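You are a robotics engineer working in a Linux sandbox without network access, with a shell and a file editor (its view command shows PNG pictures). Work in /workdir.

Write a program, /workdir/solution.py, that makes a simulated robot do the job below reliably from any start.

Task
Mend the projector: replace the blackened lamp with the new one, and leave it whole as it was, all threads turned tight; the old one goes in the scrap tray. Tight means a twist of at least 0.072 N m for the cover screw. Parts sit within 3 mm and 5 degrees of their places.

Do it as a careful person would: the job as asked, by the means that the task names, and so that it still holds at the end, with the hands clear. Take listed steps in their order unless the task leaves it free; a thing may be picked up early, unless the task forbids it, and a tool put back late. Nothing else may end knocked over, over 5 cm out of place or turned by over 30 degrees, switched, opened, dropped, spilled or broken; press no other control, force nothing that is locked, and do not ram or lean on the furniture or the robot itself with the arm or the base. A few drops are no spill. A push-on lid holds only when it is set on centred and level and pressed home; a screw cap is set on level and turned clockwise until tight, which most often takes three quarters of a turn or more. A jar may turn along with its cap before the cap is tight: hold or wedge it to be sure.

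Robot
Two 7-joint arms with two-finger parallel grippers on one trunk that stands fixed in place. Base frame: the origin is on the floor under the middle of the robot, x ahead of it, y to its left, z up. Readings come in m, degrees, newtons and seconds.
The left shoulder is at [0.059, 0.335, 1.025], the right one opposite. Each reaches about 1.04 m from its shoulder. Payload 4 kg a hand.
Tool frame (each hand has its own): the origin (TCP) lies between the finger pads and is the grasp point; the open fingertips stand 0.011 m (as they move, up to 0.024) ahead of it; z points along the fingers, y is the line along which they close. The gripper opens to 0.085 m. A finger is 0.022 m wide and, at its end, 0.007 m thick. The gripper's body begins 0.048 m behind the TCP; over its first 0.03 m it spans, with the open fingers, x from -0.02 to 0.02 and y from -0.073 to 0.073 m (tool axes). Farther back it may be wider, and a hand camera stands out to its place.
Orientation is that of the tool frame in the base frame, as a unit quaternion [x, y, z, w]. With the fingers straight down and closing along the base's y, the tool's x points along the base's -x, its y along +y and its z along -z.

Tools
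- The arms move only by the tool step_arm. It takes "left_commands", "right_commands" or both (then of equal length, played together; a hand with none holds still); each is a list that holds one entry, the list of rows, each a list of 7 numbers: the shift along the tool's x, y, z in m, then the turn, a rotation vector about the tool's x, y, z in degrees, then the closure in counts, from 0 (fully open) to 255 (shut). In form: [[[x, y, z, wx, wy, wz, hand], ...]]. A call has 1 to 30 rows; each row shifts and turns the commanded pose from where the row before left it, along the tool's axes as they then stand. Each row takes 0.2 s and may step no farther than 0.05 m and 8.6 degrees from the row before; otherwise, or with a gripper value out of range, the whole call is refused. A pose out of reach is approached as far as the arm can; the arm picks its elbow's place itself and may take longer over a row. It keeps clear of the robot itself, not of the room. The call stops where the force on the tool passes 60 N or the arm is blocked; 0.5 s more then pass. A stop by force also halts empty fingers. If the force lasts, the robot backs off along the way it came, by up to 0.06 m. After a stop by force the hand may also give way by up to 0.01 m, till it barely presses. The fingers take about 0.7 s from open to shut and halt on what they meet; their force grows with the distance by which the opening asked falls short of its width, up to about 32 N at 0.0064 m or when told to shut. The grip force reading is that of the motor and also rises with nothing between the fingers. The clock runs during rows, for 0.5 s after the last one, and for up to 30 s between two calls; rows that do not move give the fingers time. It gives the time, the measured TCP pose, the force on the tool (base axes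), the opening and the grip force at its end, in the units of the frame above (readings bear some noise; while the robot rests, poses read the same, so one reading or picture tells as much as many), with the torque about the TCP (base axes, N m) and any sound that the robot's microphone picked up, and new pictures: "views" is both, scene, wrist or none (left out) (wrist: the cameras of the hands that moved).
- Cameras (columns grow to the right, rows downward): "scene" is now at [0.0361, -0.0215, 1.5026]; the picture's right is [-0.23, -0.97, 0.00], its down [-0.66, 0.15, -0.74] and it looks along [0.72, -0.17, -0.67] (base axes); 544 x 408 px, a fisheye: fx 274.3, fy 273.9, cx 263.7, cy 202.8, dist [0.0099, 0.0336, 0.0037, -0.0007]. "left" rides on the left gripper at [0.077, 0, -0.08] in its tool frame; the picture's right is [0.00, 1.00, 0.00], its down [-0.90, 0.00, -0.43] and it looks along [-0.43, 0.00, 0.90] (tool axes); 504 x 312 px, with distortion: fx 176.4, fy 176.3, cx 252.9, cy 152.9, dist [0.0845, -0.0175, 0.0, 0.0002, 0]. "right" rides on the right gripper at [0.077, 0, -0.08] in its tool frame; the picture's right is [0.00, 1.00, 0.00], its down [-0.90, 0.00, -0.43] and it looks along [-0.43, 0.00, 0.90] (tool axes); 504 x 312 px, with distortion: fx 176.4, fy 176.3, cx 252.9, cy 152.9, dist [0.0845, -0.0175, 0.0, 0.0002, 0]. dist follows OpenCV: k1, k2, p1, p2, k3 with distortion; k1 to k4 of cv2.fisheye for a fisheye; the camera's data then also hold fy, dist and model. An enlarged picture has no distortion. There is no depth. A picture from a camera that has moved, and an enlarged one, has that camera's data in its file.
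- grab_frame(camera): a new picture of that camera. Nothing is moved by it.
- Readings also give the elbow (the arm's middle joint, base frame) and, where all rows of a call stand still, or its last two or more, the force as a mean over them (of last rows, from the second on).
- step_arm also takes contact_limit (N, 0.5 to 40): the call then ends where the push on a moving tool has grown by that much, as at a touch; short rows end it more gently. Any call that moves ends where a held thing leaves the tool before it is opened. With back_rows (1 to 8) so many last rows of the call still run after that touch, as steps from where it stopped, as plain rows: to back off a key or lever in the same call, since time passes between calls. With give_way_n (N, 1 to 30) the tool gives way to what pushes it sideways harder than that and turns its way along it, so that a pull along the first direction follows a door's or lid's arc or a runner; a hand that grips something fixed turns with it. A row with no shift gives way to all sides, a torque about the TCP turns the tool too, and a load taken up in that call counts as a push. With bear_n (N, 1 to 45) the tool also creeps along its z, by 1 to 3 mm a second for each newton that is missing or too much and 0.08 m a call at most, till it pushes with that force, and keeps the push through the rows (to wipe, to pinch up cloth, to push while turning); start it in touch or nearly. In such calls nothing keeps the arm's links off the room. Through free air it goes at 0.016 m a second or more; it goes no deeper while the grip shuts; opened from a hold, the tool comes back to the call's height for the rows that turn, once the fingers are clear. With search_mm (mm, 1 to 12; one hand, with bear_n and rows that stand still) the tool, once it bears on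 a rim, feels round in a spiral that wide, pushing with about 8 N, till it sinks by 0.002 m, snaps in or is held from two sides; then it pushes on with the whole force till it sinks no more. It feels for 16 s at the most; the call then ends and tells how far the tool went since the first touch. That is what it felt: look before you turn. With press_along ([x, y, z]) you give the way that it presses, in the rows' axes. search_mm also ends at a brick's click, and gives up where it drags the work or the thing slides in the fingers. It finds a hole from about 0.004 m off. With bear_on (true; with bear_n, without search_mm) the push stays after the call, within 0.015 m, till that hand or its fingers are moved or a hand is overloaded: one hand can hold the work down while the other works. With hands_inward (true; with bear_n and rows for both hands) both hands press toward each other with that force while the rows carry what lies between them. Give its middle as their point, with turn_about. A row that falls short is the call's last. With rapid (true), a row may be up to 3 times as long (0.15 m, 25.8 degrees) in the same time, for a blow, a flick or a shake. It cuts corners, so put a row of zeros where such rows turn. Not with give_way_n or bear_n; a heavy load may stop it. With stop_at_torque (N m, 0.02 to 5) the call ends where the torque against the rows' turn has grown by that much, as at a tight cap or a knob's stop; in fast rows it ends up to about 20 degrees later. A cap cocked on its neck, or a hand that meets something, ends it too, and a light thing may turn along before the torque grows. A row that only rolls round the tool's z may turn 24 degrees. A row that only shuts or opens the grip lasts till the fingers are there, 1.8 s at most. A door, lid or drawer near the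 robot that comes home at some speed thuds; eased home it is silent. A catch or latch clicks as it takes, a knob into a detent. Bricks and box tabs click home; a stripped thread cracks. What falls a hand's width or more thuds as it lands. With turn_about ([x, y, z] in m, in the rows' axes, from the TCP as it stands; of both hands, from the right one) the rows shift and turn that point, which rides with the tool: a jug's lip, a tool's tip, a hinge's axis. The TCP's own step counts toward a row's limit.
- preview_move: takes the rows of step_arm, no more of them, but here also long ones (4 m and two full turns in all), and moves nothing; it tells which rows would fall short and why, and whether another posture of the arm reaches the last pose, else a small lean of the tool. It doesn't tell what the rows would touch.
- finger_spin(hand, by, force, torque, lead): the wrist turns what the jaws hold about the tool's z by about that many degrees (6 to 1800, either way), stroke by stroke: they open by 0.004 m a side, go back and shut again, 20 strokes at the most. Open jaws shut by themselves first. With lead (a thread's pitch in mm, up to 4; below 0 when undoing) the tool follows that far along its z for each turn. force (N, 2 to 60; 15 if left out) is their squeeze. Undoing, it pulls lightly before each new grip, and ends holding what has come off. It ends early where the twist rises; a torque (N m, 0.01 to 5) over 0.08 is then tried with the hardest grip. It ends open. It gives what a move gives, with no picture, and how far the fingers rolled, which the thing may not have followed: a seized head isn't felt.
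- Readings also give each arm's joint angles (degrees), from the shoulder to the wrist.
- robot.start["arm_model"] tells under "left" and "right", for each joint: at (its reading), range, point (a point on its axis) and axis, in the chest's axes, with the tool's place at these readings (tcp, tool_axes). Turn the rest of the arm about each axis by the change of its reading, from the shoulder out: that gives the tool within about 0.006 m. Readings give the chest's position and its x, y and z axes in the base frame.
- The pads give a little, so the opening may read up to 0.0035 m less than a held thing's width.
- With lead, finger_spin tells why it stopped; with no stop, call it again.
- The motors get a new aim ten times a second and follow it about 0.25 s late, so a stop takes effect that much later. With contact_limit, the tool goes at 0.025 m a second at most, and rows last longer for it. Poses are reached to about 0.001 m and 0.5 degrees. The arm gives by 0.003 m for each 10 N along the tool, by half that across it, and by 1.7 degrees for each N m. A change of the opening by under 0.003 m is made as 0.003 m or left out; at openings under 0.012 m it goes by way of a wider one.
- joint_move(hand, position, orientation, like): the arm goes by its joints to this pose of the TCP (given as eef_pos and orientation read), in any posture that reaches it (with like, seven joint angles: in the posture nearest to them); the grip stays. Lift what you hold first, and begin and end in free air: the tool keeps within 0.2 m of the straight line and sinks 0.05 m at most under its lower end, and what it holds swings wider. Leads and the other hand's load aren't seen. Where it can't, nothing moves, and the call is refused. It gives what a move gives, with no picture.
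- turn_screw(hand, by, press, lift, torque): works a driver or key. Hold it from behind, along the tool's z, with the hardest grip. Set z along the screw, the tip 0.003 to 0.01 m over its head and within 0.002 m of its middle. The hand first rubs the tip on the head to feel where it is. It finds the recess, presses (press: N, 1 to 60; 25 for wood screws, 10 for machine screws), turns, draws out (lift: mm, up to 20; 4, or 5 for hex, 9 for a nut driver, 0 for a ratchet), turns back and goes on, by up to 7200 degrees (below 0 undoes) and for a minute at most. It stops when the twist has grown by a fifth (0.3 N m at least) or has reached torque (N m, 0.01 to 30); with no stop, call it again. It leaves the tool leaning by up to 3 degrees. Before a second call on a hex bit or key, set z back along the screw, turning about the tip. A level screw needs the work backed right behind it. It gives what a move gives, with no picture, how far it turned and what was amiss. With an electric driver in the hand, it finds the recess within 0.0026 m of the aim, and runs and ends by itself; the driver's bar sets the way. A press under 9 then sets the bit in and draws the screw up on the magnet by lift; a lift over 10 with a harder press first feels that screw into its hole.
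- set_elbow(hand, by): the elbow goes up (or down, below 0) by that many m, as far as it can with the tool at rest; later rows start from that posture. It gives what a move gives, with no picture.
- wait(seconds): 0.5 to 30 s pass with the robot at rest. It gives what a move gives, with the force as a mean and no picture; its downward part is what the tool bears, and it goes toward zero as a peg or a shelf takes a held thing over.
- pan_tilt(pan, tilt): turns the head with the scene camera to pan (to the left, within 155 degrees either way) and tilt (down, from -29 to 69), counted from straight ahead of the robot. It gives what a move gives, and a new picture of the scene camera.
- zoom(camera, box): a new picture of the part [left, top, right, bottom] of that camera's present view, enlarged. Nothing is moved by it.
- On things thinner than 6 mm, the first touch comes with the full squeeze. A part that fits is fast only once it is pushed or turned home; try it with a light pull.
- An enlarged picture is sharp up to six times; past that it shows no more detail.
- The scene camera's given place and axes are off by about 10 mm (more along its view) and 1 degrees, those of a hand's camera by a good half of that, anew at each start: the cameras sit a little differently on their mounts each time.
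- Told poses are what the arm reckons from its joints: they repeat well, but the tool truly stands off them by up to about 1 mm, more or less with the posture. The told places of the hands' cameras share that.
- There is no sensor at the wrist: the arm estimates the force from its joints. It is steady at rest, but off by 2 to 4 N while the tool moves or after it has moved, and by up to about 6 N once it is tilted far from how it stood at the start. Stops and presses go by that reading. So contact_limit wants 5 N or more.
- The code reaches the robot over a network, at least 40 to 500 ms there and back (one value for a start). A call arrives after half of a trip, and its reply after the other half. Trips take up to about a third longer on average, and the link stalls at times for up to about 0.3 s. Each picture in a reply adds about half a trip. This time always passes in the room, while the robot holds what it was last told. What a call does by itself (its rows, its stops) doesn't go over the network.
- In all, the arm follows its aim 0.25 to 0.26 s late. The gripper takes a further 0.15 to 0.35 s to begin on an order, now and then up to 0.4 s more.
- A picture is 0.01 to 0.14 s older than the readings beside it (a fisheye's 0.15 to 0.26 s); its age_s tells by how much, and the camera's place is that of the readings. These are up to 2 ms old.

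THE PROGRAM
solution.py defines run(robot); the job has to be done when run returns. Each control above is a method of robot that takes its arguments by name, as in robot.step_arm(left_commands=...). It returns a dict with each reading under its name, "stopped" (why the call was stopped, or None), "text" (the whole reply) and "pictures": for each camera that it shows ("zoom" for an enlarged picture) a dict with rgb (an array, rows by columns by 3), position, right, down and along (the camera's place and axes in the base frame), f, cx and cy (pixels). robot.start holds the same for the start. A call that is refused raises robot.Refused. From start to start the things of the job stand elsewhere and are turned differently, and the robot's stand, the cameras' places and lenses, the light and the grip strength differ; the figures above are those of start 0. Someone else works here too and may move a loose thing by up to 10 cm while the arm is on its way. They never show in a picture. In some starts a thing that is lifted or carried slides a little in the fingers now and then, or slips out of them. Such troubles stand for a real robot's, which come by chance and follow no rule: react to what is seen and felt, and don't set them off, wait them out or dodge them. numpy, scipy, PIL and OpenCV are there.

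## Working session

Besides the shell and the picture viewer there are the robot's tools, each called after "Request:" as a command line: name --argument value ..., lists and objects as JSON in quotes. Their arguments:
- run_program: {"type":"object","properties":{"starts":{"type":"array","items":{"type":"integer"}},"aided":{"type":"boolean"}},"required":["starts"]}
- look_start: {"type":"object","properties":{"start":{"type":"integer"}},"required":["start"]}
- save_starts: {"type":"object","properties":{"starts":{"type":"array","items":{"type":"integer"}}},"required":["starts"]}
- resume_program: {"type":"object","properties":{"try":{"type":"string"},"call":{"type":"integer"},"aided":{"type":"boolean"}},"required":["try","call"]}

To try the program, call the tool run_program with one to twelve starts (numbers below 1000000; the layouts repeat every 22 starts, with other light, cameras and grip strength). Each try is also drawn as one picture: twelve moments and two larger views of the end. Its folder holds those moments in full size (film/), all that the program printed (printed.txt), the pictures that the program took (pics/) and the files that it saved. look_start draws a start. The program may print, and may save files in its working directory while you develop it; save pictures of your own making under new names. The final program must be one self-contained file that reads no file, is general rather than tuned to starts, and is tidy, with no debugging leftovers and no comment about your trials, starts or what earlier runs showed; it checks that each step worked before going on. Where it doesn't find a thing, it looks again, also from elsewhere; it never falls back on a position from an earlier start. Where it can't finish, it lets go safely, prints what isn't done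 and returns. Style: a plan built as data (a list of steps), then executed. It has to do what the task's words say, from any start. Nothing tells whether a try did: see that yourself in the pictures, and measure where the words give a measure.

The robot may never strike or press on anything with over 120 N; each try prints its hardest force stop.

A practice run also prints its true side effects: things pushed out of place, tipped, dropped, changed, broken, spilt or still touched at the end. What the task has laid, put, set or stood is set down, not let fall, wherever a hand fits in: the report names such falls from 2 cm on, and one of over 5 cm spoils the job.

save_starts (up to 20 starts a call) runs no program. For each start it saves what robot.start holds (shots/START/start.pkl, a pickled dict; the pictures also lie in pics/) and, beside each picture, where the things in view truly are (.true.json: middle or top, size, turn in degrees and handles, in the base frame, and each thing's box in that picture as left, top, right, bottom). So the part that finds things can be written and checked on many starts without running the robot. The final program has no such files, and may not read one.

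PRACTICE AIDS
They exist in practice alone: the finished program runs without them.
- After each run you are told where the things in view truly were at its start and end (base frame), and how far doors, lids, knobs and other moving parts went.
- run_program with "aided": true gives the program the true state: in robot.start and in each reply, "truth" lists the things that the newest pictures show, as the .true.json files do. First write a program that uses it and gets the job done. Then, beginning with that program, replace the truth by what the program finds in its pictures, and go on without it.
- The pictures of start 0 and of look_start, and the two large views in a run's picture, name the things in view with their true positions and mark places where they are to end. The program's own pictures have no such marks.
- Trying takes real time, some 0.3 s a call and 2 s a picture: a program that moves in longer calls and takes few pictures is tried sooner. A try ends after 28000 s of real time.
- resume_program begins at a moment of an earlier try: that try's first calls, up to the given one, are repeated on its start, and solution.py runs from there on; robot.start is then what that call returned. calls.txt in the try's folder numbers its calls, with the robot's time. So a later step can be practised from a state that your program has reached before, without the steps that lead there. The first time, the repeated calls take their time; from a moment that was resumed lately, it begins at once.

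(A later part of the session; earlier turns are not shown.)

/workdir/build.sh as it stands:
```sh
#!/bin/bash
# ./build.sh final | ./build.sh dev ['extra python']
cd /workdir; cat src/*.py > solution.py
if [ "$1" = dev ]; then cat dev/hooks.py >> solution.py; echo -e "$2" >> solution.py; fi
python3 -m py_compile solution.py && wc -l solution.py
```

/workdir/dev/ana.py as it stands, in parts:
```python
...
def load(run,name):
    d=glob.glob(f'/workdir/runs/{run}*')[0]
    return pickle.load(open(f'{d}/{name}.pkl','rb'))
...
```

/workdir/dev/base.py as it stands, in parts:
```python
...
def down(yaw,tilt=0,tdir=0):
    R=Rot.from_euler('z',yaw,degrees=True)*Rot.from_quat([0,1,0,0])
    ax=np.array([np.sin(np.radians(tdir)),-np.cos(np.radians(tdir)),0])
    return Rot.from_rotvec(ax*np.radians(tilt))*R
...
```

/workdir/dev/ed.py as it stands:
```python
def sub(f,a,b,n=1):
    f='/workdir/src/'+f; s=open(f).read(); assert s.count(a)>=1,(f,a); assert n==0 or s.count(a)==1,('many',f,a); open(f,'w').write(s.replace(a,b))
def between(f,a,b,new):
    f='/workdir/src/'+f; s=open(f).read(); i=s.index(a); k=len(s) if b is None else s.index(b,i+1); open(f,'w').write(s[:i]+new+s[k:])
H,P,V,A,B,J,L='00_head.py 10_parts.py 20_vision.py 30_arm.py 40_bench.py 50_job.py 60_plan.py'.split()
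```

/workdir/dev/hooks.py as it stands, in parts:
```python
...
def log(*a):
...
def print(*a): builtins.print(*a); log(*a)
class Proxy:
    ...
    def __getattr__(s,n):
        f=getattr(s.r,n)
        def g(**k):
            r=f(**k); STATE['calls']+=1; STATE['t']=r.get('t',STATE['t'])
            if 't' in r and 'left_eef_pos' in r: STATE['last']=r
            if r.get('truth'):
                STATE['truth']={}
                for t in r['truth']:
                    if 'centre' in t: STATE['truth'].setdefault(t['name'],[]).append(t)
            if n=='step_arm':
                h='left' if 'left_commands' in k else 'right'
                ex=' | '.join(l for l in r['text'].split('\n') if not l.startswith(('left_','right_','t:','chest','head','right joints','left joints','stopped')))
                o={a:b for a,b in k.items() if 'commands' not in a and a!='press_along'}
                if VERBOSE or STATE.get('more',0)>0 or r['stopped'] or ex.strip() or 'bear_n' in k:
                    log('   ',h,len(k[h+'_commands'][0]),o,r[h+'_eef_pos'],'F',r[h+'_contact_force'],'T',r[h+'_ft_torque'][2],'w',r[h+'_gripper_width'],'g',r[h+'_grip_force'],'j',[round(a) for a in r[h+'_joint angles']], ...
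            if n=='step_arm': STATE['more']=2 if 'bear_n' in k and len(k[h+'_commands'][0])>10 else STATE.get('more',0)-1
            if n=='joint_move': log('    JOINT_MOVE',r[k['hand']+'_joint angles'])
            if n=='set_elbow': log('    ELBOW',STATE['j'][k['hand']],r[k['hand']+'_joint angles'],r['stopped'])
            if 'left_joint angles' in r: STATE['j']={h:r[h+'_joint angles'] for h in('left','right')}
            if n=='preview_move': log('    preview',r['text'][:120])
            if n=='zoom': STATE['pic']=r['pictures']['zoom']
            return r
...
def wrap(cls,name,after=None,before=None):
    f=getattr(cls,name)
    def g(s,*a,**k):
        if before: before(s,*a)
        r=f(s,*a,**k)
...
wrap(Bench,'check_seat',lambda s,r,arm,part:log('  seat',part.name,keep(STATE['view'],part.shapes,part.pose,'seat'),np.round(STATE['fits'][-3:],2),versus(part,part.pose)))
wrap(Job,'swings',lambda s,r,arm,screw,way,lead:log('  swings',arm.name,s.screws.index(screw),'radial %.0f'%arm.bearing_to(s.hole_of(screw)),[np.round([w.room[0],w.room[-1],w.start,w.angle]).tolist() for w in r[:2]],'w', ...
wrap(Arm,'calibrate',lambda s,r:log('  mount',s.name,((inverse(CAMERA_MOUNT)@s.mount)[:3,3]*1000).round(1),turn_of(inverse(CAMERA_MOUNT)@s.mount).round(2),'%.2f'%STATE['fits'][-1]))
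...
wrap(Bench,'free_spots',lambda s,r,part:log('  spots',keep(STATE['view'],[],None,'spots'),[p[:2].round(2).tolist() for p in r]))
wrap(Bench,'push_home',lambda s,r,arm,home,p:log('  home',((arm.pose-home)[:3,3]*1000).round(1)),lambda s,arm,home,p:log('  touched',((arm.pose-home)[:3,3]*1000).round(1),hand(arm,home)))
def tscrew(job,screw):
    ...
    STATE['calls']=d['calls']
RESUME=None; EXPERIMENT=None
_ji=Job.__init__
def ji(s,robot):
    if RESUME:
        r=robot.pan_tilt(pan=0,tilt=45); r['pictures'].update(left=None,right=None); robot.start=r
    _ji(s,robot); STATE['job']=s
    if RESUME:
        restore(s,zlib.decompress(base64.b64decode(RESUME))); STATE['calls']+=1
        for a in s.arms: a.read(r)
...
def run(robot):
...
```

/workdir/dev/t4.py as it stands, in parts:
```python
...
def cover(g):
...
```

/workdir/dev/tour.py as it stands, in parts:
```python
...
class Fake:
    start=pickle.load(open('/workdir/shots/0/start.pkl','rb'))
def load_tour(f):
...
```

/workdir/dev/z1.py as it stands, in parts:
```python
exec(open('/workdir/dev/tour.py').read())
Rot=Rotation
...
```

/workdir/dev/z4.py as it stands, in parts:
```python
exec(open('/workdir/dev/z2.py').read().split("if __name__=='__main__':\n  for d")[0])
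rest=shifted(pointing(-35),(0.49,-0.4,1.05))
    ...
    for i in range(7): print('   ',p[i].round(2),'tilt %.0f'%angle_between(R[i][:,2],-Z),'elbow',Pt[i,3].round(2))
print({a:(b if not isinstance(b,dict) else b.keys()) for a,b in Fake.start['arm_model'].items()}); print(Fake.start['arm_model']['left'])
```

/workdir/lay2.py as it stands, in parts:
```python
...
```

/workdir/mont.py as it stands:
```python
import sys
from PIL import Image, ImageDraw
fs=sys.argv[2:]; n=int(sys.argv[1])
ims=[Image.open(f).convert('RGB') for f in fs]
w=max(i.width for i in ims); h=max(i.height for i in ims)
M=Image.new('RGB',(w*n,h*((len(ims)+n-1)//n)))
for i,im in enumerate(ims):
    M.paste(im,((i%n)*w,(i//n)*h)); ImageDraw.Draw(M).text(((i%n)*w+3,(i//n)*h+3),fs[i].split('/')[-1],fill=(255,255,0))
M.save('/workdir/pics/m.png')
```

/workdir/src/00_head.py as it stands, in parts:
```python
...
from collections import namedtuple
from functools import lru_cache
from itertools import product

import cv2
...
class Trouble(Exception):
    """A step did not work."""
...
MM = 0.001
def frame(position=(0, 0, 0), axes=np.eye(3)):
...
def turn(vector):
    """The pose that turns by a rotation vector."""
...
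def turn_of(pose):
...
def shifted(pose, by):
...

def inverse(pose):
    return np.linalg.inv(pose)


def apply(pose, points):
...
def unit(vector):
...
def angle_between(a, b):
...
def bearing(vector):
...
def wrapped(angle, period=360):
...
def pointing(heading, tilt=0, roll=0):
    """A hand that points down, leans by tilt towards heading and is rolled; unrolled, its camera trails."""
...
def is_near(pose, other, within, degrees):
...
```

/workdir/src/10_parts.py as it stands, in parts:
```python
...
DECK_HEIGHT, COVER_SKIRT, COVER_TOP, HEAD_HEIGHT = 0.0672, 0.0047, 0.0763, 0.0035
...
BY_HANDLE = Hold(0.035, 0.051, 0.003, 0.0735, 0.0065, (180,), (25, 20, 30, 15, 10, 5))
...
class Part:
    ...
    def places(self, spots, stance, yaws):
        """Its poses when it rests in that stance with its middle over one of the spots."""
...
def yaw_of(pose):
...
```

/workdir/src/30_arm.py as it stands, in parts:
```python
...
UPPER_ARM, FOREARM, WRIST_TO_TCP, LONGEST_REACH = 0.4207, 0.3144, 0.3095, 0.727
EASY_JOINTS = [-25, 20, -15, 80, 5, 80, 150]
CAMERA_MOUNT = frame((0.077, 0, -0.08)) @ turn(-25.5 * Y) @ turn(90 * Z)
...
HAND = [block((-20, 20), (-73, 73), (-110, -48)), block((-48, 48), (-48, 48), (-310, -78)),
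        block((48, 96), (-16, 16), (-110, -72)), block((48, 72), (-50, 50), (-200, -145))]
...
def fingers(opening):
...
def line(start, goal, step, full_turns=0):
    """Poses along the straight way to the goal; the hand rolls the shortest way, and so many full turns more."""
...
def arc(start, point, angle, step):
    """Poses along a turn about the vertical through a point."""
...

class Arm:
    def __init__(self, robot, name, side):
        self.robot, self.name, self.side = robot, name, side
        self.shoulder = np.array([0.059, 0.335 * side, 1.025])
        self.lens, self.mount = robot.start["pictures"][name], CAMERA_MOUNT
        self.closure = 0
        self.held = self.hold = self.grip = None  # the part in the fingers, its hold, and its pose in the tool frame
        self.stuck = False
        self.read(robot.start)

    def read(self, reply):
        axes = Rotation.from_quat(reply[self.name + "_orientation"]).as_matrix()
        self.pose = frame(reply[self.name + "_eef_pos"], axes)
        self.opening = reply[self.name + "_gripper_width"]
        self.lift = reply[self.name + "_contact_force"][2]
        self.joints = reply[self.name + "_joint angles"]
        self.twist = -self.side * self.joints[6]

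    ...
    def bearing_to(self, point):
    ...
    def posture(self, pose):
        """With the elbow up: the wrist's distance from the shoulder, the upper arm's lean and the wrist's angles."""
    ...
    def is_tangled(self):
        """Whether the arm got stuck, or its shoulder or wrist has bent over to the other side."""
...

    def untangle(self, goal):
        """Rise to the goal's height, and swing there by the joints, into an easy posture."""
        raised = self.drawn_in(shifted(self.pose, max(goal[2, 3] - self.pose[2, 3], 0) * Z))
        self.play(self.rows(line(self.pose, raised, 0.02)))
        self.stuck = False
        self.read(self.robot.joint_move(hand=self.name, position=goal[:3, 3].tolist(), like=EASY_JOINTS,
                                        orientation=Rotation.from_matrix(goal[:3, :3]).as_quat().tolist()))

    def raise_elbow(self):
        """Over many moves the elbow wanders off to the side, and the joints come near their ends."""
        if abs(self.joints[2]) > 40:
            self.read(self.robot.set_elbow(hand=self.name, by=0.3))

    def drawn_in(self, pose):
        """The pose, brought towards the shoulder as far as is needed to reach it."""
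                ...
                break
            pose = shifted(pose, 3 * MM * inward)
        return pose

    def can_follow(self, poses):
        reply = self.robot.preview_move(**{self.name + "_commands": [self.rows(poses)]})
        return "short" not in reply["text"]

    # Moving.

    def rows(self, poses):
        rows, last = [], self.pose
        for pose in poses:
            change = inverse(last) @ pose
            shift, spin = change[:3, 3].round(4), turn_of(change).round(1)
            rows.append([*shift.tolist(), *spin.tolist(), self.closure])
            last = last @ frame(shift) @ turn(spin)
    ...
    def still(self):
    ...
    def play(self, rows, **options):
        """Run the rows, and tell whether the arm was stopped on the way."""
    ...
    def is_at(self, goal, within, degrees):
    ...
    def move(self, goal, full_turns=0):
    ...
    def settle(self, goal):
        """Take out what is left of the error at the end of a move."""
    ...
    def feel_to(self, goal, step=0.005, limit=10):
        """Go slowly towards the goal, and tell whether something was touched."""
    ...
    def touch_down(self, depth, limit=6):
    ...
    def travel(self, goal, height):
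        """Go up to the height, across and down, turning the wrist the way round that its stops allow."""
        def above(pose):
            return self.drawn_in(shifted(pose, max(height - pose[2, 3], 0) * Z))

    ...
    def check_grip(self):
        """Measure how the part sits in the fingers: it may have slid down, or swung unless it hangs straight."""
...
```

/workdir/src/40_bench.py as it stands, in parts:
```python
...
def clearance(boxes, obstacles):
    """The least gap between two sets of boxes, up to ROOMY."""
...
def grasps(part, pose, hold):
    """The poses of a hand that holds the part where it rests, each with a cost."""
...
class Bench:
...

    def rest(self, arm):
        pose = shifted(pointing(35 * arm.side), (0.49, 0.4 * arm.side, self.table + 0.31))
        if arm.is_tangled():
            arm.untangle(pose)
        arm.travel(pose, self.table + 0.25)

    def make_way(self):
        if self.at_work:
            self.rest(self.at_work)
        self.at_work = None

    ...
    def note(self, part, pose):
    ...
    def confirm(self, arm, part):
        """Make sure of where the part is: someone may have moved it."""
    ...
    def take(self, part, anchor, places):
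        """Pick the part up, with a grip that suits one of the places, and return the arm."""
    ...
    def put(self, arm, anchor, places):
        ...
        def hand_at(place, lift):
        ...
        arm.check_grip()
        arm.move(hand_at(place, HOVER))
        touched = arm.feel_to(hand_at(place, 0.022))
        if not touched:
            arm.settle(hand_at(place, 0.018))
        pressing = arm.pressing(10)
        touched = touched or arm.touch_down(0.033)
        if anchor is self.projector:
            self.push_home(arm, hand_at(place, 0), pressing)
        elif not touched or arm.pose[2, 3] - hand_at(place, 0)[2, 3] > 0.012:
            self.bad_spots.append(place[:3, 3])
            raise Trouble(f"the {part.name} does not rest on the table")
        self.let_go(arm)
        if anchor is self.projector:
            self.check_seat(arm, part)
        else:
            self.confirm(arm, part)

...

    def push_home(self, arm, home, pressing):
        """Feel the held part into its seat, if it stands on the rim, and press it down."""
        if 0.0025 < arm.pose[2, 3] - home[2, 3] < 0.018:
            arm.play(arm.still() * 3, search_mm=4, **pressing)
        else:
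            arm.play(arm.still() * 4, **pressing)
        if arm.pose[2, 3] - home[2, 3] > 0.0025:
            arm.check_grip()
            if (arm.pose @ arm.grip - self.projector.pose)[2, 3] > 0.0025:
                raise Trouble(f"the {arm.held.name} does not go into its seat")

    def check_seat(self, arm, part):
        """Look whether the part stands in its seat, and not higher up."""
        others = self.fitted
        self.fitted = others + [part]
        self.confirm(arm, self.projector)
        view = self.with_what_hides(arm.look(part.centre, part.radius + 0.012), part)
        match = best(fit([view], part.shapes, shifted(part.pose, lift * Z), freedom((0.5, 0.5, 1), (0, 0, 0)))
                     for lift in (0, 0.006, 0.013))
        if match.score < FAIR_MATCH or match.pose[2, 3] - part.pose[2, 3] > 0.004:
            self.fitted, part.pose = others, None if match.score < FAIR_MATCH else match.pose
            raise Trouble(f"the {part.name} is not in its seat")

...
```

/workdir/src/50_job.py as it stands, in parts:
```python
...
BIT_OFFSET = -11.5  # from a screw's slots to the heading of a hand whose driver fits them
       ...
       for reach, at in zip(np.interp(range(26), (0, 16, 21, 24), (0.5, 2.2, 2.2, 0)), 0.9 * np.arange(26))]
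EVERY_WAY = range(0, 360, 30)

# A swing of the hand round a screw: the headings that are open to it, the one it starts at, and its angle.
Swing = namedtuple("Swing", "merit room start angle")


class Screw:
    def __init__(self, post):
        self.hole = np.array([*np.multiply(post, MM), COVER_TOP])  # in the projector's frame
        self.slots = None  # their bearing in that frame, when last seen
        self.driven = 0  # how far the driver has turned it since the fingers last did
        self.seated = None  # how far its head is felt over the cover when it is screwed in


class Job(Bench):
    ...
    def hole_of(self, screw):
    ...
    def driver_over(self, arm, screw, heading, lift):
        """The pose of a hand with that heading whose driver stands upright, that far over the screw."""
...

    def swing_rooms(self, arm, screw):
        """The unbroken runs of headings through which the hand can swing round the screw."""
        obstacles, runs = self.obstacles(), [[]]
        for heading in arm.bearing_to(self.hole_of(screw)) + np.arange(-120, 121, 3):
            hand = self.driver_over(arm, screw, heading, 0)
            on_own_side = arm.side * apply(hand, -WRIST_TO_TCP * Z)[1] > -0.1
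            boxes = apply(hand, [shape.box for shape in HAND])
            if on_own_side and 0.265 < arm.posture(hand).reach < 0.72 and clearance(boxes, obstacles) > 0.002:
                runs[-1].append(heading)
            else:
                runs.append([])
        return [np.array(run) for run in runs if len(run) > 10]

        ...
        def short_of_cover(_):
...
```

```bash
cd /workdir; cat > dev/e1.py <<'EOF'
import sys; sys.path.insert(0,'/workdir/dev')
from ed import *
sub(H,"from itertools import product\n","from itertools import product, takewhile\n")
sub(A,"EASY_JOINTS = [-25, 20, -15, 80, 5, 80, 150]","EASY_JOINTS = (-22, 19, -17, 84, 6, 78, 149)")
sub(A,'''class Arm:
    def __init__(self, robot, name, side):
        self.robot, self.name, self.side = robot, name, side
''','''class Chain:
    """An arm's joints.  The robot follows a path with the least turning of them, so their course can be foreseen."""

    def __init__(self, start, name):
        model = start["arm_model"][name]
        self.chest = frame(start["chest position"], np.transpose(start["chest axes"]))
        self.tool = frame(model["tcp"], Rotation.from_matrix(np.transpose(model["tool_axes"])).as_matrix())
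        self.at, self.stops, self.points, self.axes = (np.array(model[key]) for key in ("at", "range", "point", "axis"))

    def forward(self, joints):
        """The tool's pose, and a point and the direction of each joint's axis."""
        pose, points, axes = self.chest, [], []
        for angle, point, axis in zip(joints - self.at, self.points, unit(self.axes)):
            points.append(apply(pose, point))
            axes.append(pose[:3, :3] @ axis)
            pose = pose @ frame(point) @ turn(angle * axis) @ frame(-point)
        return pose @ self.tool, np.array(points), np.array(axes)

    def pose(self, joints):
        return self.forward(joints)[0]

    def course(self, joints, poses, margin):
        """The joints at each of the poses, as far as they keep that margin from their stops and need not leap."""
        found = []
        for goal in poses:
            last = joints
            for _ in range(3):
                pose, points, axes = self.forward(joints)
                levers = np.hstack([np.cross(axes, pose[:3, 3] - points), axes]).T
                error = [*(goal - pose)[:3, 3], *np.radians(turn_of(goal @ inverse(pose)))]
                joints = joints + np.degrees(np.linalg.pinv(levers) @ error)
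            room = np.minimum(joints - self.stops[:, 0], self.stops[:, 1] - joints).min()
            if room < margin or abs(joints - last).max() > 25 or np.linalg.norm(error) > MM:
                break
            found.append(joints)
        return found


class Arm:
    def __init__(self, robot, name, side):
        self.robot, self.name, self.side = robot, name, side
        self.chain = Chain(robot.start, name)
''')
sub(A,'''        self.joints = reply[self.name + "_joint angles"]''','''        self.joints = np.array(reply[self.name + "_joint angles"])''')
between(A,"    def untangle(self, goal):","    def raise_elbow",'''    def turn_joints(self, joints):
        """Rise, then turn all joints together to these angles, in as few stages as the robot will take."""
        height = self.chain.pose(joints)[2, 3]
        if self.pose[2, 3] < height - 0.02:
            self.play(self.rows(line(self.pose, self.drawn_in(at_least(self.pose, height)), 0.02)))
        for stages in (1, 2, 3, 5):
            with suppress(self.robot.Refused):
                for like in np.linspace(self.joints, joints, stages + 1)[1:]:
                    pose = at_least(self.chain.pose(like), height)
                    self.read(self.robot.joint_move(hand=self.name, position=pose[:3, 3].tolist(), like=like.tolist(),
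                                                    orientation=Rotation.from_matrix(pose[:3, :3]).as_quat().tolist()))
                self.stuck = False
                return
        raise Trouble(f"the {self.name} arm cannot change its posture")

''')
between(A,"    def can_follow(","    # Moving.","")
sub(A,"return self.drawn_in(shifted(pose, max(height - pose[2, 3], 0) * Z))","return self.drawn_in(at_least(pose, height))")
sub(H,"def inverse(pose):","def at_least(pose, height):\n    return shifted(pose, max(height - pose[2, 3], 0) * Z)\n\n\ndef inverse(pose):")
sub(H,"from functools","from contextlib import suppress\nfrom functools")
between(B,"    def rest(self, arm):","    def make_way",'''    def rest(self, arm):
        if arm.is_tangled():
            arm.turn_joints(EASY_JOINTS)
        arm.travel(arm.chain.pose(EASY_JOINTS), self.table + 0.25)

''')
between(J,"RUB = [","class Screw",'''EVERY_WAY = range(0, 360, 30)
# The driver's tip is rubbed over a screw's head in this spiral, in millimetres, till it drops into the recess.
RUB = [(reach * np.cos(at), 0.6 * reach * np.sin(at), 0)
       for reach, at in zip(np.interp(range(26), (0, 16, 21, 24), (0.5, 2.2, 2.2, 0)), 0.9 * np.arange(26))]
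# The driver is gripped from the side, so the hand has to swing round the screw.  It sets out from one of these
# postures: to pass on the arm's outside, on its inside, or straight ahead, with the elbow out and the wrist bent back.
GATEWAYS = [(-4, 20, 1, 89, -38, 66, -90), (35, 20, 2, 90, 37, 64, 92), (-32, 45, -94, 99, -108, -64, -54)]

# The hand comes over the screw with the entry heading, goes round to the start, and swings through the angle.
Swing = namedtuple("Swing", "merit gateway entry start angle")


''')
between(J,"    def swing_rooms(",None,'''    def short_of_cover(self, arm, heading):
        """The pose in which a hand with that heading has a good look at the cover."""
        hand = pointing(heading, 35)
        eye = apply(self.projector.pose, COVER_TOP * Z) - 0.2 * hand[:3, 2]
        return shifted(hand, eye - apply(hand, arm.mount[:3, 3]))

    def swing_room(self, arm, screw, gateway, entry):
        """The headings that the hand can go round to from the entry, in rising order, and the joints at each."""
        def is_clear(heading):
            hand = self.driver_over(arm, screw, heading, 0)
            boxes = apply(hand, [shape.box for shape in HAND])
            return (arm.side * apply(hand, -WRIST_TO_TCP * Z)[1] > -0.15 and arm.posture(hand).reach < 0.72
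                    and clearance(boxes, obstacles) > 0.002)

        obstacles, lookout, room = self.obstacles(), self.short_of_cover(arm, entry), {}
        way_in = line(arm.chain.pose(gateway), lookout, 0.02)
        way_in += line(lookout, self.driver_over(arm, screw, entry, 0), 0.01)
        course = arm.chain.course(gateway, way_in, 8)
        for step in (-3, 3) if len(course) == len(way_in) else ():
            headings = list(takewhile(is_clear, entry + step * np.arange(40)))
            poses = (self.driver_over(arm, screw, heading, 0) for heading in headings)
            room.update(zip(headings, arm.chain.course(course[-1], poses, 8)))
        return np.array(sorted(room)), np.array([room[heading] for heading in sorted(room)])

    def best_swing(self, arm, screw, way, lead):
        """The swing that takes the driver into the slots and farthest on, with the least haste in the joints."""
        radial, swings = arm.bearing_to(self.hole_of(screw)), []
        aligned = radial + wrapped(yaw_of(self.projector.pose) + screw.slots + BIT_OFFSET - radial, 90)
        for gateway, offset in product(GATEWAYS, (0, -25, 25)):
            pose = arm.chain.pose(gateway)
            entry = radial + bearing(pose[:3, 2]) - arm.bearing_to(pose[:3, 3]) + offset
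            headings, joints = self.swing_room(arm, screw, gateway, entry)
            for fits in aligned + np.array([-90, 0, 90]) if len(headings) else ():
                start, end = np.clip([fits - way * lead, fits + way * min(45, 65 - lead)], *headings[[0, -1]])
                if way * (fits - start) > -3 and way * (end - fits) > 8:
                    haste = abs(np.diff(joints[abs(2 * headings - start - end) < abs(end - start) + 6], axis=0)).max()
                    merit = way * (end - fits) + min(way * (fits - start), 10) - haste - 0.02 * abs(start - entry)
                    swings.append(Swing(merit, gateway, entry, start, end - start))
        if not swings:
            raise Trouble("there is no room to swing the driver round the screw")
        return max(swings, key=lambda swing: swing.merit)

    def drive(self, arm, screw, way, lead):
        """Set the upright driver on the screw, rub its tip into the recess, and swing the hand round it."""
        def go_round(heading):
            arm.play(arm.rows(arc(arm.pose, self.hole_of(screw), wrapped(heading - bearing(arm.pose[:3, 2])), 5)))

        arm.check_grip()
        _, gateway, entry, start, angle = self.best_swing(arm, screw, way, lead)
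        expected, lookout = self.projector.pose, self.short_of_cover(arm, entry)
        arm.turn_joints(gateway)
        arm.move(lookout)
        self.confirm(arm, self.projector)
        if not (is_near(expected, self.projector.pose, 0.012, 10) and arm.is_at(lookout, 0.02, 6)):
            raise Trouble("the projector is not where it was seen")
        arm.move(self.driver_over(arm, screw, entry, 0.025))
        try:
            go_round(start)
            arm.check_grip()
            arm.move(self.driver_over(arm, screw, start, 0.008))
            arm.settle(self.driver_over(arm, screw, start, 0.004))
            pressing = arm.pressing(6)
            arm.touch_down(0.01, 5)
            rub, tip = [shifted(arm.pose, MM * apply(turn(start * Z), at)) for at in RUB], apply(arm.pose, arm.grip[:3, 3])
            arm.play(arm.still() * 2 + arm.rows(rub), **pressing)
            swing = arc(arm.pose, tip, angle, 2.5)
            arm.play(arm.rows(swing[:len(arm.chain.course(arm.joints, swing, 3))]), **pressing)
            arm.play(arm.rows(arc(arm.pose, tip, -way * 5, 2.5)))
        finally:
            arm.feel_to(shifted(arm.pose, 0.012 * Z), 0.002, 30)
            arm.move(shifted(arm.pose, 0.02 * Z))
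            go_round(entry)
            arm.move(lookout)
''')
EOF
python3 dev/e1.py
python3 - <<'EOF'
s=open('/workdir/dev/hooks.py').read()
i=s.index("wrap(Job,'swings'"); k=s.index('\n',i)
s=s[:i]+"wrap(Job,'best_swing',lambda s,r,arm,screw,way,lead:log('  swing',arm.name,s.screws.index(screw),'radial %.0f'%arm.bearing_to(s.hole_of(screw)),'gate',GATEWAYS.index(r.gateway),'merit %.0f entry %.0f start %.0f angle %.0f'%(r.merit,r.entry,r.start,r.angle),'w',arm.opening,'tilt %.0f'%angle_between(s.driver_over(arm,screw,0,0)[:3,2],-Z)))"+s[k:]
s=s.replace("r=f(**k); STATE['calls']+=1","\n            try: r=f(**k)\n            except s.Refused as e: log('    REFUSED',n,str(e)[:150]); raise\n            STATE['calls']+=1").replace("def g(**k):\n            \n","def g(**k):\n")
s=s.replace("        r=robot.pan_tilt(pan=0,tilt=45);","        r=robot.pan_tilt(pan=0,tilt=45); r.update(MODEL);")
import pickle
st=pickle.load(open('/workdir/shots/0/start.pkl','rb'))
s=s.replace("RESUME=None;","MODEL=%r\nRESUME=None;"%{'arm_model':st['arm_model']})
open('/workdir/dev/hooks.py','w').write(s)
EOF
sed -n 12,24p dev/hooks.py | cut -c1-150; ls runs/042_start*/snap* runs/04[01]_start*/snap_03* | head -40
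```

```text
    def __init__(s,r): s.r=r; s.start=r.start; s.Refused=r.Refused
    def __getattr__(s,n):
        f=getattr(s.r,n)
        def g(**k):
            try: r=f(**k)
            except s.Refused as e: log('    REFUSED',n,str(e)[:150]); raise
            STATE['calls']+=1; STATE['t']=r.get('t',STATE['t'])
            if 't' in r and 'left_eef_pos' in r: STATE['last']=r
            if r.get('truth'):
                STATE['truth']={}
                for t in r['truth']:
                    if 'centre' in t: STATE['truth'].setdefault(t['name'],[]).append(t)
            if n=='step_arm':
runs/040_start1/snap_03_c375.pkl
runs/040_start1/snap_03_c71.pkl
runs/040_start10/snap_03_c148.pkl
runs/040_start16/snap_03_c71.pkl
runs/040_start20/snap_03_c132.pkl
runs/040_start3/snap_03_c60.pkl
runs/040_start6/snap_03_c218.pkl
runs/040_start6/snap_03_c61.pkl
runs/042_start1/snap_00_c0.pkl
runs/042_start1/snap_01_c9.pkl
runs/042_start1/snap_02_c71.pkl
runs/042_start13/snap_00_c0.pkl
runs/042_start13/snap_01_c9.pkl
runs/042_start13/snap_02_c61.pkl
runs/042_start16/snap_00_c0.pkl
runs/042_start16/snap_01_c9.pkl
runs/042_start16/snap_02_c71.pkl
runs/042_start18/snap_00_c0.pkl
runs/042_start18/snap_01_c10.pkl
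runs/042_start18/snap_02_c62.pkl
runs/042_start2/snap_00_c0.pkl
runs/042_start2/snap_01_c9.pkl
runs/042_start2/snap_02_c61.pkl
runs/042_start20/snap_00_c0.pkl
runs/042_start20/snap_01_c8.pkl
runs/042_start20/snap_02_c61.pkl
runs/042_start5/snap_00_c0.pkl
runs/042_start5/snap_01_c8.pkl
runs/042_start5/snap_02_c60.pkl
runs/042_start6/snap_00_c0.pkl
runs/042_start6/snap_01_c9.pkl
runs/042_start6/snap_02_c61.pkl
```

```bash
cd /workdir; cat > dev/z5.py <<'EOF'
exec(open('/workdir/dev/tour.py').read())
import subprocess,re
from collections import Counter
L=[(int(m[0]),float(m[1]),float(m[2]),float(m[3])) for m in re.findall(r'(\d+) cov \(\s*([-\d.]+),\s*([-\d.]+)\)\s+(-?\d+)',subprocess.run(['python3','/workdir/lay2.py'],capture_output=True,text=True).stdout)]
job=Job(Fake); _room=Job.swing_room; C={}
def room(s,arm,screw,g,e):
    k=(g,round(e,1))
    if k not in C: C[k]=_room(s,arm,screw,g,e)
    return C[k]
Job.swing_room=room
for n,x,y,yaw in L[int(sys.argv[1])::2]:
    job.note(job.projector,frame((x,y,.8072))@turn(yaw*Z))
    for arm in ([job.arms[0]] if y>.3 else job.arms if n in(2,18) else [job.arms[1]]):
      out=[]
      for lean in(25,5):
        P=job.driver.places([np.array([.6,0,.74])],job.driver.stances[0],[0])[0]
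        hand=[h for c,h in grasps(job.driver,P,BY_HANDLE)][BY_HANDLE.leans.index(lean)]; arm.grip=inverse(hand)@P
        for screw in job.screws:
            C.clear(); t=time.time(); res=[]; gs=Counter()
            for slots in range(0,90,10):
                screw.slots=slots
                for way in(1,-1):
                    try: w=job.best_swing(arm,screw,way,10); res.append(abs(w.angle)); gs[GATEWAYS.index(w.gateway)]+=1
                    except Trouble: res.append(0)
            out.append('%2.0f/%2.0f %s'%(min(res),np.mean(res),[gs[i] for i in range(3)]))
      print(n,arm.name,' | '.join(out),'%.1fs'%(time.time()-t),flush=True)
EOF
python3 dev/z5.py 0 > /tmp/a0 & python3 dev/z5.py 1 > /tmp/a1; wait; sort -n /tmp/a0 /tmp/a1; grep -E "plan screwdriver|taken|grip screw|touch|TROUBLE" runs/042_start2/log.txt | tail -12 | cut -c1-220; tail -12 runs/042_start2/log.txt | cut -c1-250
```

```text
0 right 55/55 [0, 0, 18] | 51/55 [0, 0, 18] | 55/55 [1, 0, 17] | 53/55 [1, 0, 17] 0.4s
1 left 46/53 [6, 8, 4] | 45/53 [9, 9, 0] | 38/51 [6, 9, 3] | 38/49 [8, 10, 0] 0.3s
2 left 54/55 [0, 0, 18] | 55/55 [0, 2, 16] | 52/55 [3, 0, 15] |  0/42 [6, 5, 5] 0.4s
2 right 52/55 [0, 0, 18] | 48/54 [1, 0, 17] | 47/54 [0, 0, 18] | 47/54 [0, 0, 18] 0.4s
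3 right 55/55 [0, 0, 18] | 52/55 [0, 0, 18] | 55/55 [4, 0, 14] | 54/55 [1, 0, 17] 0.4s
4 right 55/55 [0, 0, 18] | 55/55 [0, 0, 18] | 53/55 [0, 0, 18] | 55/55 [1, 0, 17] 0.4s
5 right 55/55 [0, 0, 18] | 53/55 [0, 0, 18] | 53/55 [2, 0, 16] | 52/55 [0, 0, 18] 0.4s
6 right 49/54 [1, 0, 17] | 37/51 [1, 0, 17] | 47/54 [0, 0, 18] | 37/52 [0, 0, 18] 0.3s
7 right 53/55 [0, 0, 18] | 53/55 [0, 0, 18] | 54/55 [0, 0, 18] | 54/55 [1, 0, 17] 0.4s
8 right 55/55 [0, 0, 18] | 55/55 [0, 0, 18] | 52/55 [2, 0, 16] | 52/55 [4, 0, 14] 0.5s
9 right 54/55 [0, 0, 18] | 48/54 [1, 0, 17] | 55/55 [1, 0, 17] | 46/54 [1, 0, 17] 0.4s
10 left 55/55 [2, 3, 13] | 45/53 [8, 10, 0] | 41/52 [5, 9, 4] | 37/48 [8, 10, 0] 0.3s
11 right 53/55 [0, 0, 18] | 45/54 [0, 0, 18] | 53/55 [0, 0, 18] | 43/54 [0, 0, 18] 0.3s
12 right 55/55 [0, 0, 18] | 55/55 [0, 0, 18] | 50/55 [4, 0, 14] | 53/55 [3, 0, 15] 0.5s
13 right 42/53 [8, 0, 10] | 38/51 [8, 0, 10] | 39/52 [0, 0, 18] | 37/51 [0, 0, 18] 0.3s
14 right 55/55 [0, 0, 18] | 54/55 [0, 0, 18] | 55/55 [2, 0, 16] | 53/55 [0, 0, 18] 0.4s
15 right 55/55 [0, 0, 18] | 55/55 [0, 0, 18] | 51/55 [3, 0, 15] | 51/55 [3, 0, 15] 0.5s
16 left 55/55 [0, 1, 17] | 50/54 [8, 8, 2] | 37/51 [6, 8, 4] | 36/49 [9, 9, 0] 0.3s
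17 right 53/55 [0, 0, 18] | 52/55 [0, 0, 18] | 54/55 [1, 1, 16] | 49/55 [0, 0, 18] 0.4s
18 left 55/55 [0, 0, 18] | 53/55 [0, 1, 17] | 52/55 [5, 0, 13] | 19/45 [6, 7, 5] 0.4s
18 right 49/55 [0, 0, 18] | 46/54 [0, 0, 18] | 51/55 [1, 0, 17] | 44/54 [0, 0, 18] 0.4s
19 right 55/55 [0, 0, 18] | 55/55 [0, 0, 18] |  0/41 [12, 0, 4] | 51/55 [4, 0, 14] 0.4s
20 right 55/55 [0, 0, 18] | 55/55 [0, 0, 18] | 55/55 [1, 0, 17] | 55/55 [2, 0, 16] 0.4s
21 right 43/54 [0, 0, 18] | 32/51 [4, 0, 14] | 43/53 [0, 0, 18] | 33/51 [0, 0, 18] 0.3s
  421 c268   grip screwdriver v048 sc 0.85 moved [-0.  -0.   0.1] turn [-0.   0.2 -0.1] w 0.0356 new err [-0.3 -0.7  1.2] yaw -103.9/81.0 tilt 0.6/83
  444 c283   grip screwdriver v049 sc 0.88 moved [-0.3 -0.2  0.3] turn [-0.  -0.7 -0.1] w 0.0356 new err [-0.7 -0.8  0.8] yaw -84.4/98.0 tilt 0.5/83
  452 c289   grip screwdriver v051 sc 0.77 moved [ 0.1 -0.2  0.5] turn [ 0.  -0.  -0.2] w 0.034 new err [ 1.2 -1.2  0.4] yaw -38.7/138.0 tilt 0.1/85
  478 c305   grip screwdriver v052 sc 0.87 moved [ 0.9  0.2 -2.4] turn [-0.   0.6  0.2] w 0.034 new err [-1.  -0.6  0.7] yaw -76.0/102.0 tilt 0.2/83
  486 c311   grip screwdriver v054 sc 0.78 moved [-0.  -0.1  0.2] turn [ 0.   1.  -0.2] w 0.034 new err [ 0.3 -1.   0. ] yaw -47.9/126.0 tilt 0.8/84
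  511 c324   grip screwdriver v055 sc 0.86 moved [ 0.1  0.1 -0.5] turn [-0.  -0.3  0.1] w 0.034 new err [-0.3 -0.7  0.6] yaw -84.5/90.0 tilt 0.4/84
  518 c330   grip screwdriver v057 sc 0.81 moved [ 0.2 -0.1 -0.3] turn [ 0.  -0.2 -0.3] w 0.034 new err [-0.7  0.8  0. ] yaw -110.3/66.0 tilt 0.3/84
  540 c346   grip screwdriver v058 sc 0.86 moved [-0.2  0.1  0.2] turn [-0.  -0.2  0.3] w 0.034 new err [-1.3 -0.8 -0.7] yaw -76.4/94.0 tilt 0.7/83
  548 c352   grip screwdriver v060 sc 0.79 moved [-0.   0.   0.1] turn [ 0.   0.3 -0.1] w 0.034 new err [-1.  -0.5  0.7] yaw -119.0/56.0 tilt 0.3/83
  569 c365   taken screwdriver w 0.034 g 30.0 j [-12.1, 41.3, -4.0, 91.6, -66.0, 74.1, -49.1]
  569 c366   grip screwdriver v061 sc 0.86 moved [-0.  -0.  -0.2] turn [-0.   0.6 -0. ] w 0.034 new err [-0.5 -1.2  0.4] yaw -84.7/87.0 tilt 0.9/83
  579 c370   grip screwdriver v062 sc 0.93 moved [ 0.3  0.1 -0.6] turn [ 0.  -0.3 -0.1] w 0.034 new err [-0.5  0.7  0. ] yaw 90.4/-90.0 tilt 83.1/10
    job.put_driver_back()
    ~~~~~~~~~~~~~~~~~~~^^
  File "solution.py", line 1378, in put_driver_back
    self.carry(self.driver, None, [turned_about(home, handle, tilt * across) for tilt in (0, 6, -6, 12, 18)])
    ~~~~~~~~~~^^^^^^^^^^^^^^^^^^^^^^^^^^^^^^^^^^^^^^^^^^^^^^^^^^^^^^^^^^^^^^^^^^^^^^^^^^^^^^^^^^^^^^^^^^^^^^^
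  File "solution.py", line 1186, in carry
    self.put(self.take(part, anchor, places), anchor, places)
    ~~~~~~~~^^^^^^^^^^^^^^^^^^^^^^^^^^^^^^^^^^^^^^^^^^^^^^^^^
  File "solution.py", line 1145, in put
    raise Trouble(f"the {part.name} does not rest on the table")
<run_path>.Trouble: the screwdriver does not rest on the table
```

```bash
cd /workdir; sed -i 's/way_in, 8)/way_in, 5)/; s/course\[-1\], poses, 8)/course[-1], poses, 5)/; s/arm.joints, swing, 3)/arm.joints, swing, 2)/' src/50_job.py; grep -E "^ +[0-9]+ c" runs/042_start2/log.txt | tail -8 | cut -c1-250; grep -E "plan screwdriver|examine.*screwdriver" runs/042_start2/log.txt | cut -c1-200 | tail -3; ls runs/042_start2/ | tail -8; ls runs/042_start2/film; python3 mont.py 2 runs/042_start2/v062_grip.jpg runs/042_start2/film/$(ls runs/042_start2/film | tail -1)
```

```text
  564 c361     left 3 {} [0.5815, 0.1339, 0.9656] F [3.5, 0.9, 2.2] T -0.08 w 0.034 g 30.4 j [-12, 37, -5, 110, -84, 60, -36]  
  566 c362     left 7 {'contact_limit': 30} [0.5815, 0.1339, 0.9752] F [0.8, 0.9, -2.1] T 0.05 w 0.034 g 30.3 j [-12, 36, -5, 109, -83, 60, -39]  
  569 c365 TRIAL (0, -1) 0 1 None -68.0 turned None
  569 c365   taken screwdriver w 0.034 g 30.0 j [-12.1, 41.3, -4.0, 91.6, -66.0, 74.1, -49.1]
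  569 c366   grip screwdriver v061 sc 0.86 moved [-0.  -0.  -0.2] turn [-0.   0.6 -0. ] w 0.034 new err [-0.5 -1.2  0.4] yaw -84.7/87.0 tilt 0.9/83
  579 c370   grip screwdriver v062 sc 0.93 moved [ 0.3  0.1 -0.6] turn [ 0.  -0.3 -0.1] w 0.034 new err [-0.5  0.7  0. ] yaw 90.4/-90.0 tilt 83.1/10
  591 c377     left 30 {'contact_limit': 6} [0.6532, -0.076, 0.7954] F [0.9, 1.0, 0.4] T 0.1 w 0.0316 g 29.4 j [22, 64, -14, 50, -5, 57, 65] stopped in row 6 (left hand): the force on the tool changed by as much 
  591 c377 Traceback (most recent call last):
   74 c50   examine right screwdriver v012 score 0.88 [ 0.6544 -0.1567  0.7567] d 0.25 err [-0.9 -0.6  0.9] yaw 90.4/-89.0 tilt 83.5/0
  226 c141   plan screwdriver cost 0.5 left [ 0.6539 -0.0786  0.7791] tilt 20 posture [  0.671  65.476  57.815 -72.298]
  237 c146   examine left screwdriver v030 score 0.80 [ 0.6544 -0.1547  0.7555] d 0.21 err [-0.8  1.4 -0.3] yaw 90.3/-89.0 tilt 83.5/0
v059_projector.jpg
v059_projector.pkl
v060_grip.jpg
v060_grip.pkl
v061_grip.jpg
v061_grip.pkl
v062_grip.jpg
v062_grip.pkl
00_0s.png
01_39s.png
02_65s.png
03_88s.png
04_127s.png
05_155s.png
06_218s.png
07_265s.png
08_348s.png
09_437s.png
10_540s.png
11_591s.png
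```

View /workdir/pics/m.png

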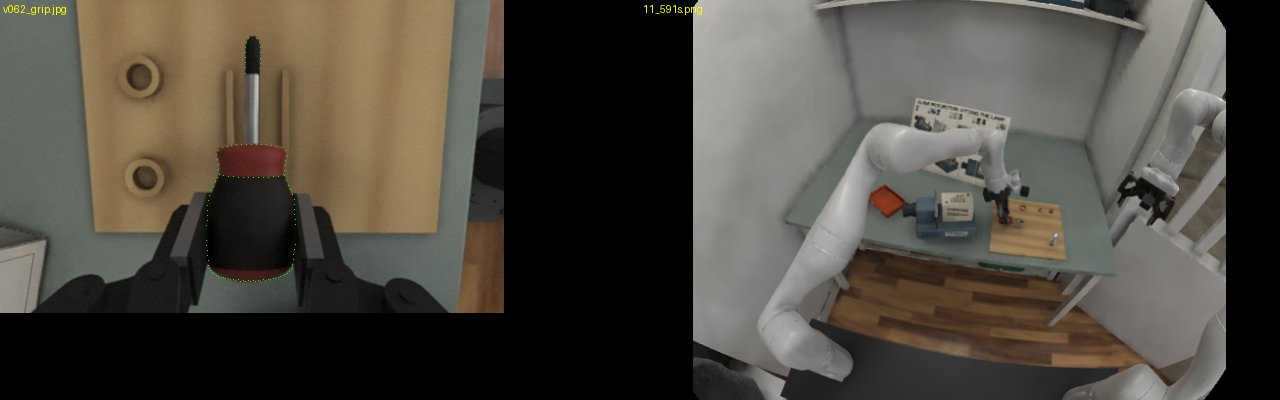

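```bash
cd /workdir; cat > dev/e2.py <<'EOF'
import sys; sys.path.insert(0,'/workdir/dev')
from ed import *
sub(B,"self.push_home(arm, hand_at(place, 0), pressing)\n        elif not touched or arm.pose[2, 3] - hand_at(place, 0)[2, 3] > 0.012:","self.push_home(arm, place, pressing)\n        elif not touched or arm.holds_over(place, 0.012):")
between(B,"    def push_home(","    def check_seat",'''    def push_home(self, arm, seat, pressing):
        """Feel the held part into its seat, if it stands on the rim, and press it down."""
        if arm.holds_over(seat, 0.0025) and arm.height_over(seat) < 0.018:
            arm.play(arm.still() * 3, search_mm=4, **pressing)
        else:
            arm.play(arm.still() * 4, **pressing)
        if arm.holds_over(seat, 0.0025):
            raise Trouble(f"the {arm.held.name} does not go into its seat")

''')
s=open('/workdir/src/'+A).read()
s+='''
    def height_over(self, place):
        return apply(self.pose @ self.grip - place, self.held.middle)[2]

    def holds_over(self, place, height):
        """Whether the held part is more than that over the place, and has not just slid down in the fingers."""
        if self.height_over(place) > height:
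            self.check_grip()
        return self.height_over(place) > height
'''
open('/workdir/src/'+A,'w').write(s)
s=open('/workdir/dev/hooks.py').read()
i=s.index("wrap(Bench,'push_home'"); k=s.index('\n',i)
s=s[:i]+"wrap(Bench,'push_home',lambda s,r,arm,home,p:log('  home',((arm.pose@arm.grip-home)[:3,3]*1000).round(1)),lambda s,arm,home,p:log('  touched',((arm.pose@arm.grip-home)[:3,3]*1000).round(1),hand(arm,arm.pose)))"+s[k:]
open('/workdir/dev/hooks.py','w').write(s)
EOF
python3 dev/e2.py; ./build.sh dev
```

```text
1797 solution.py
```

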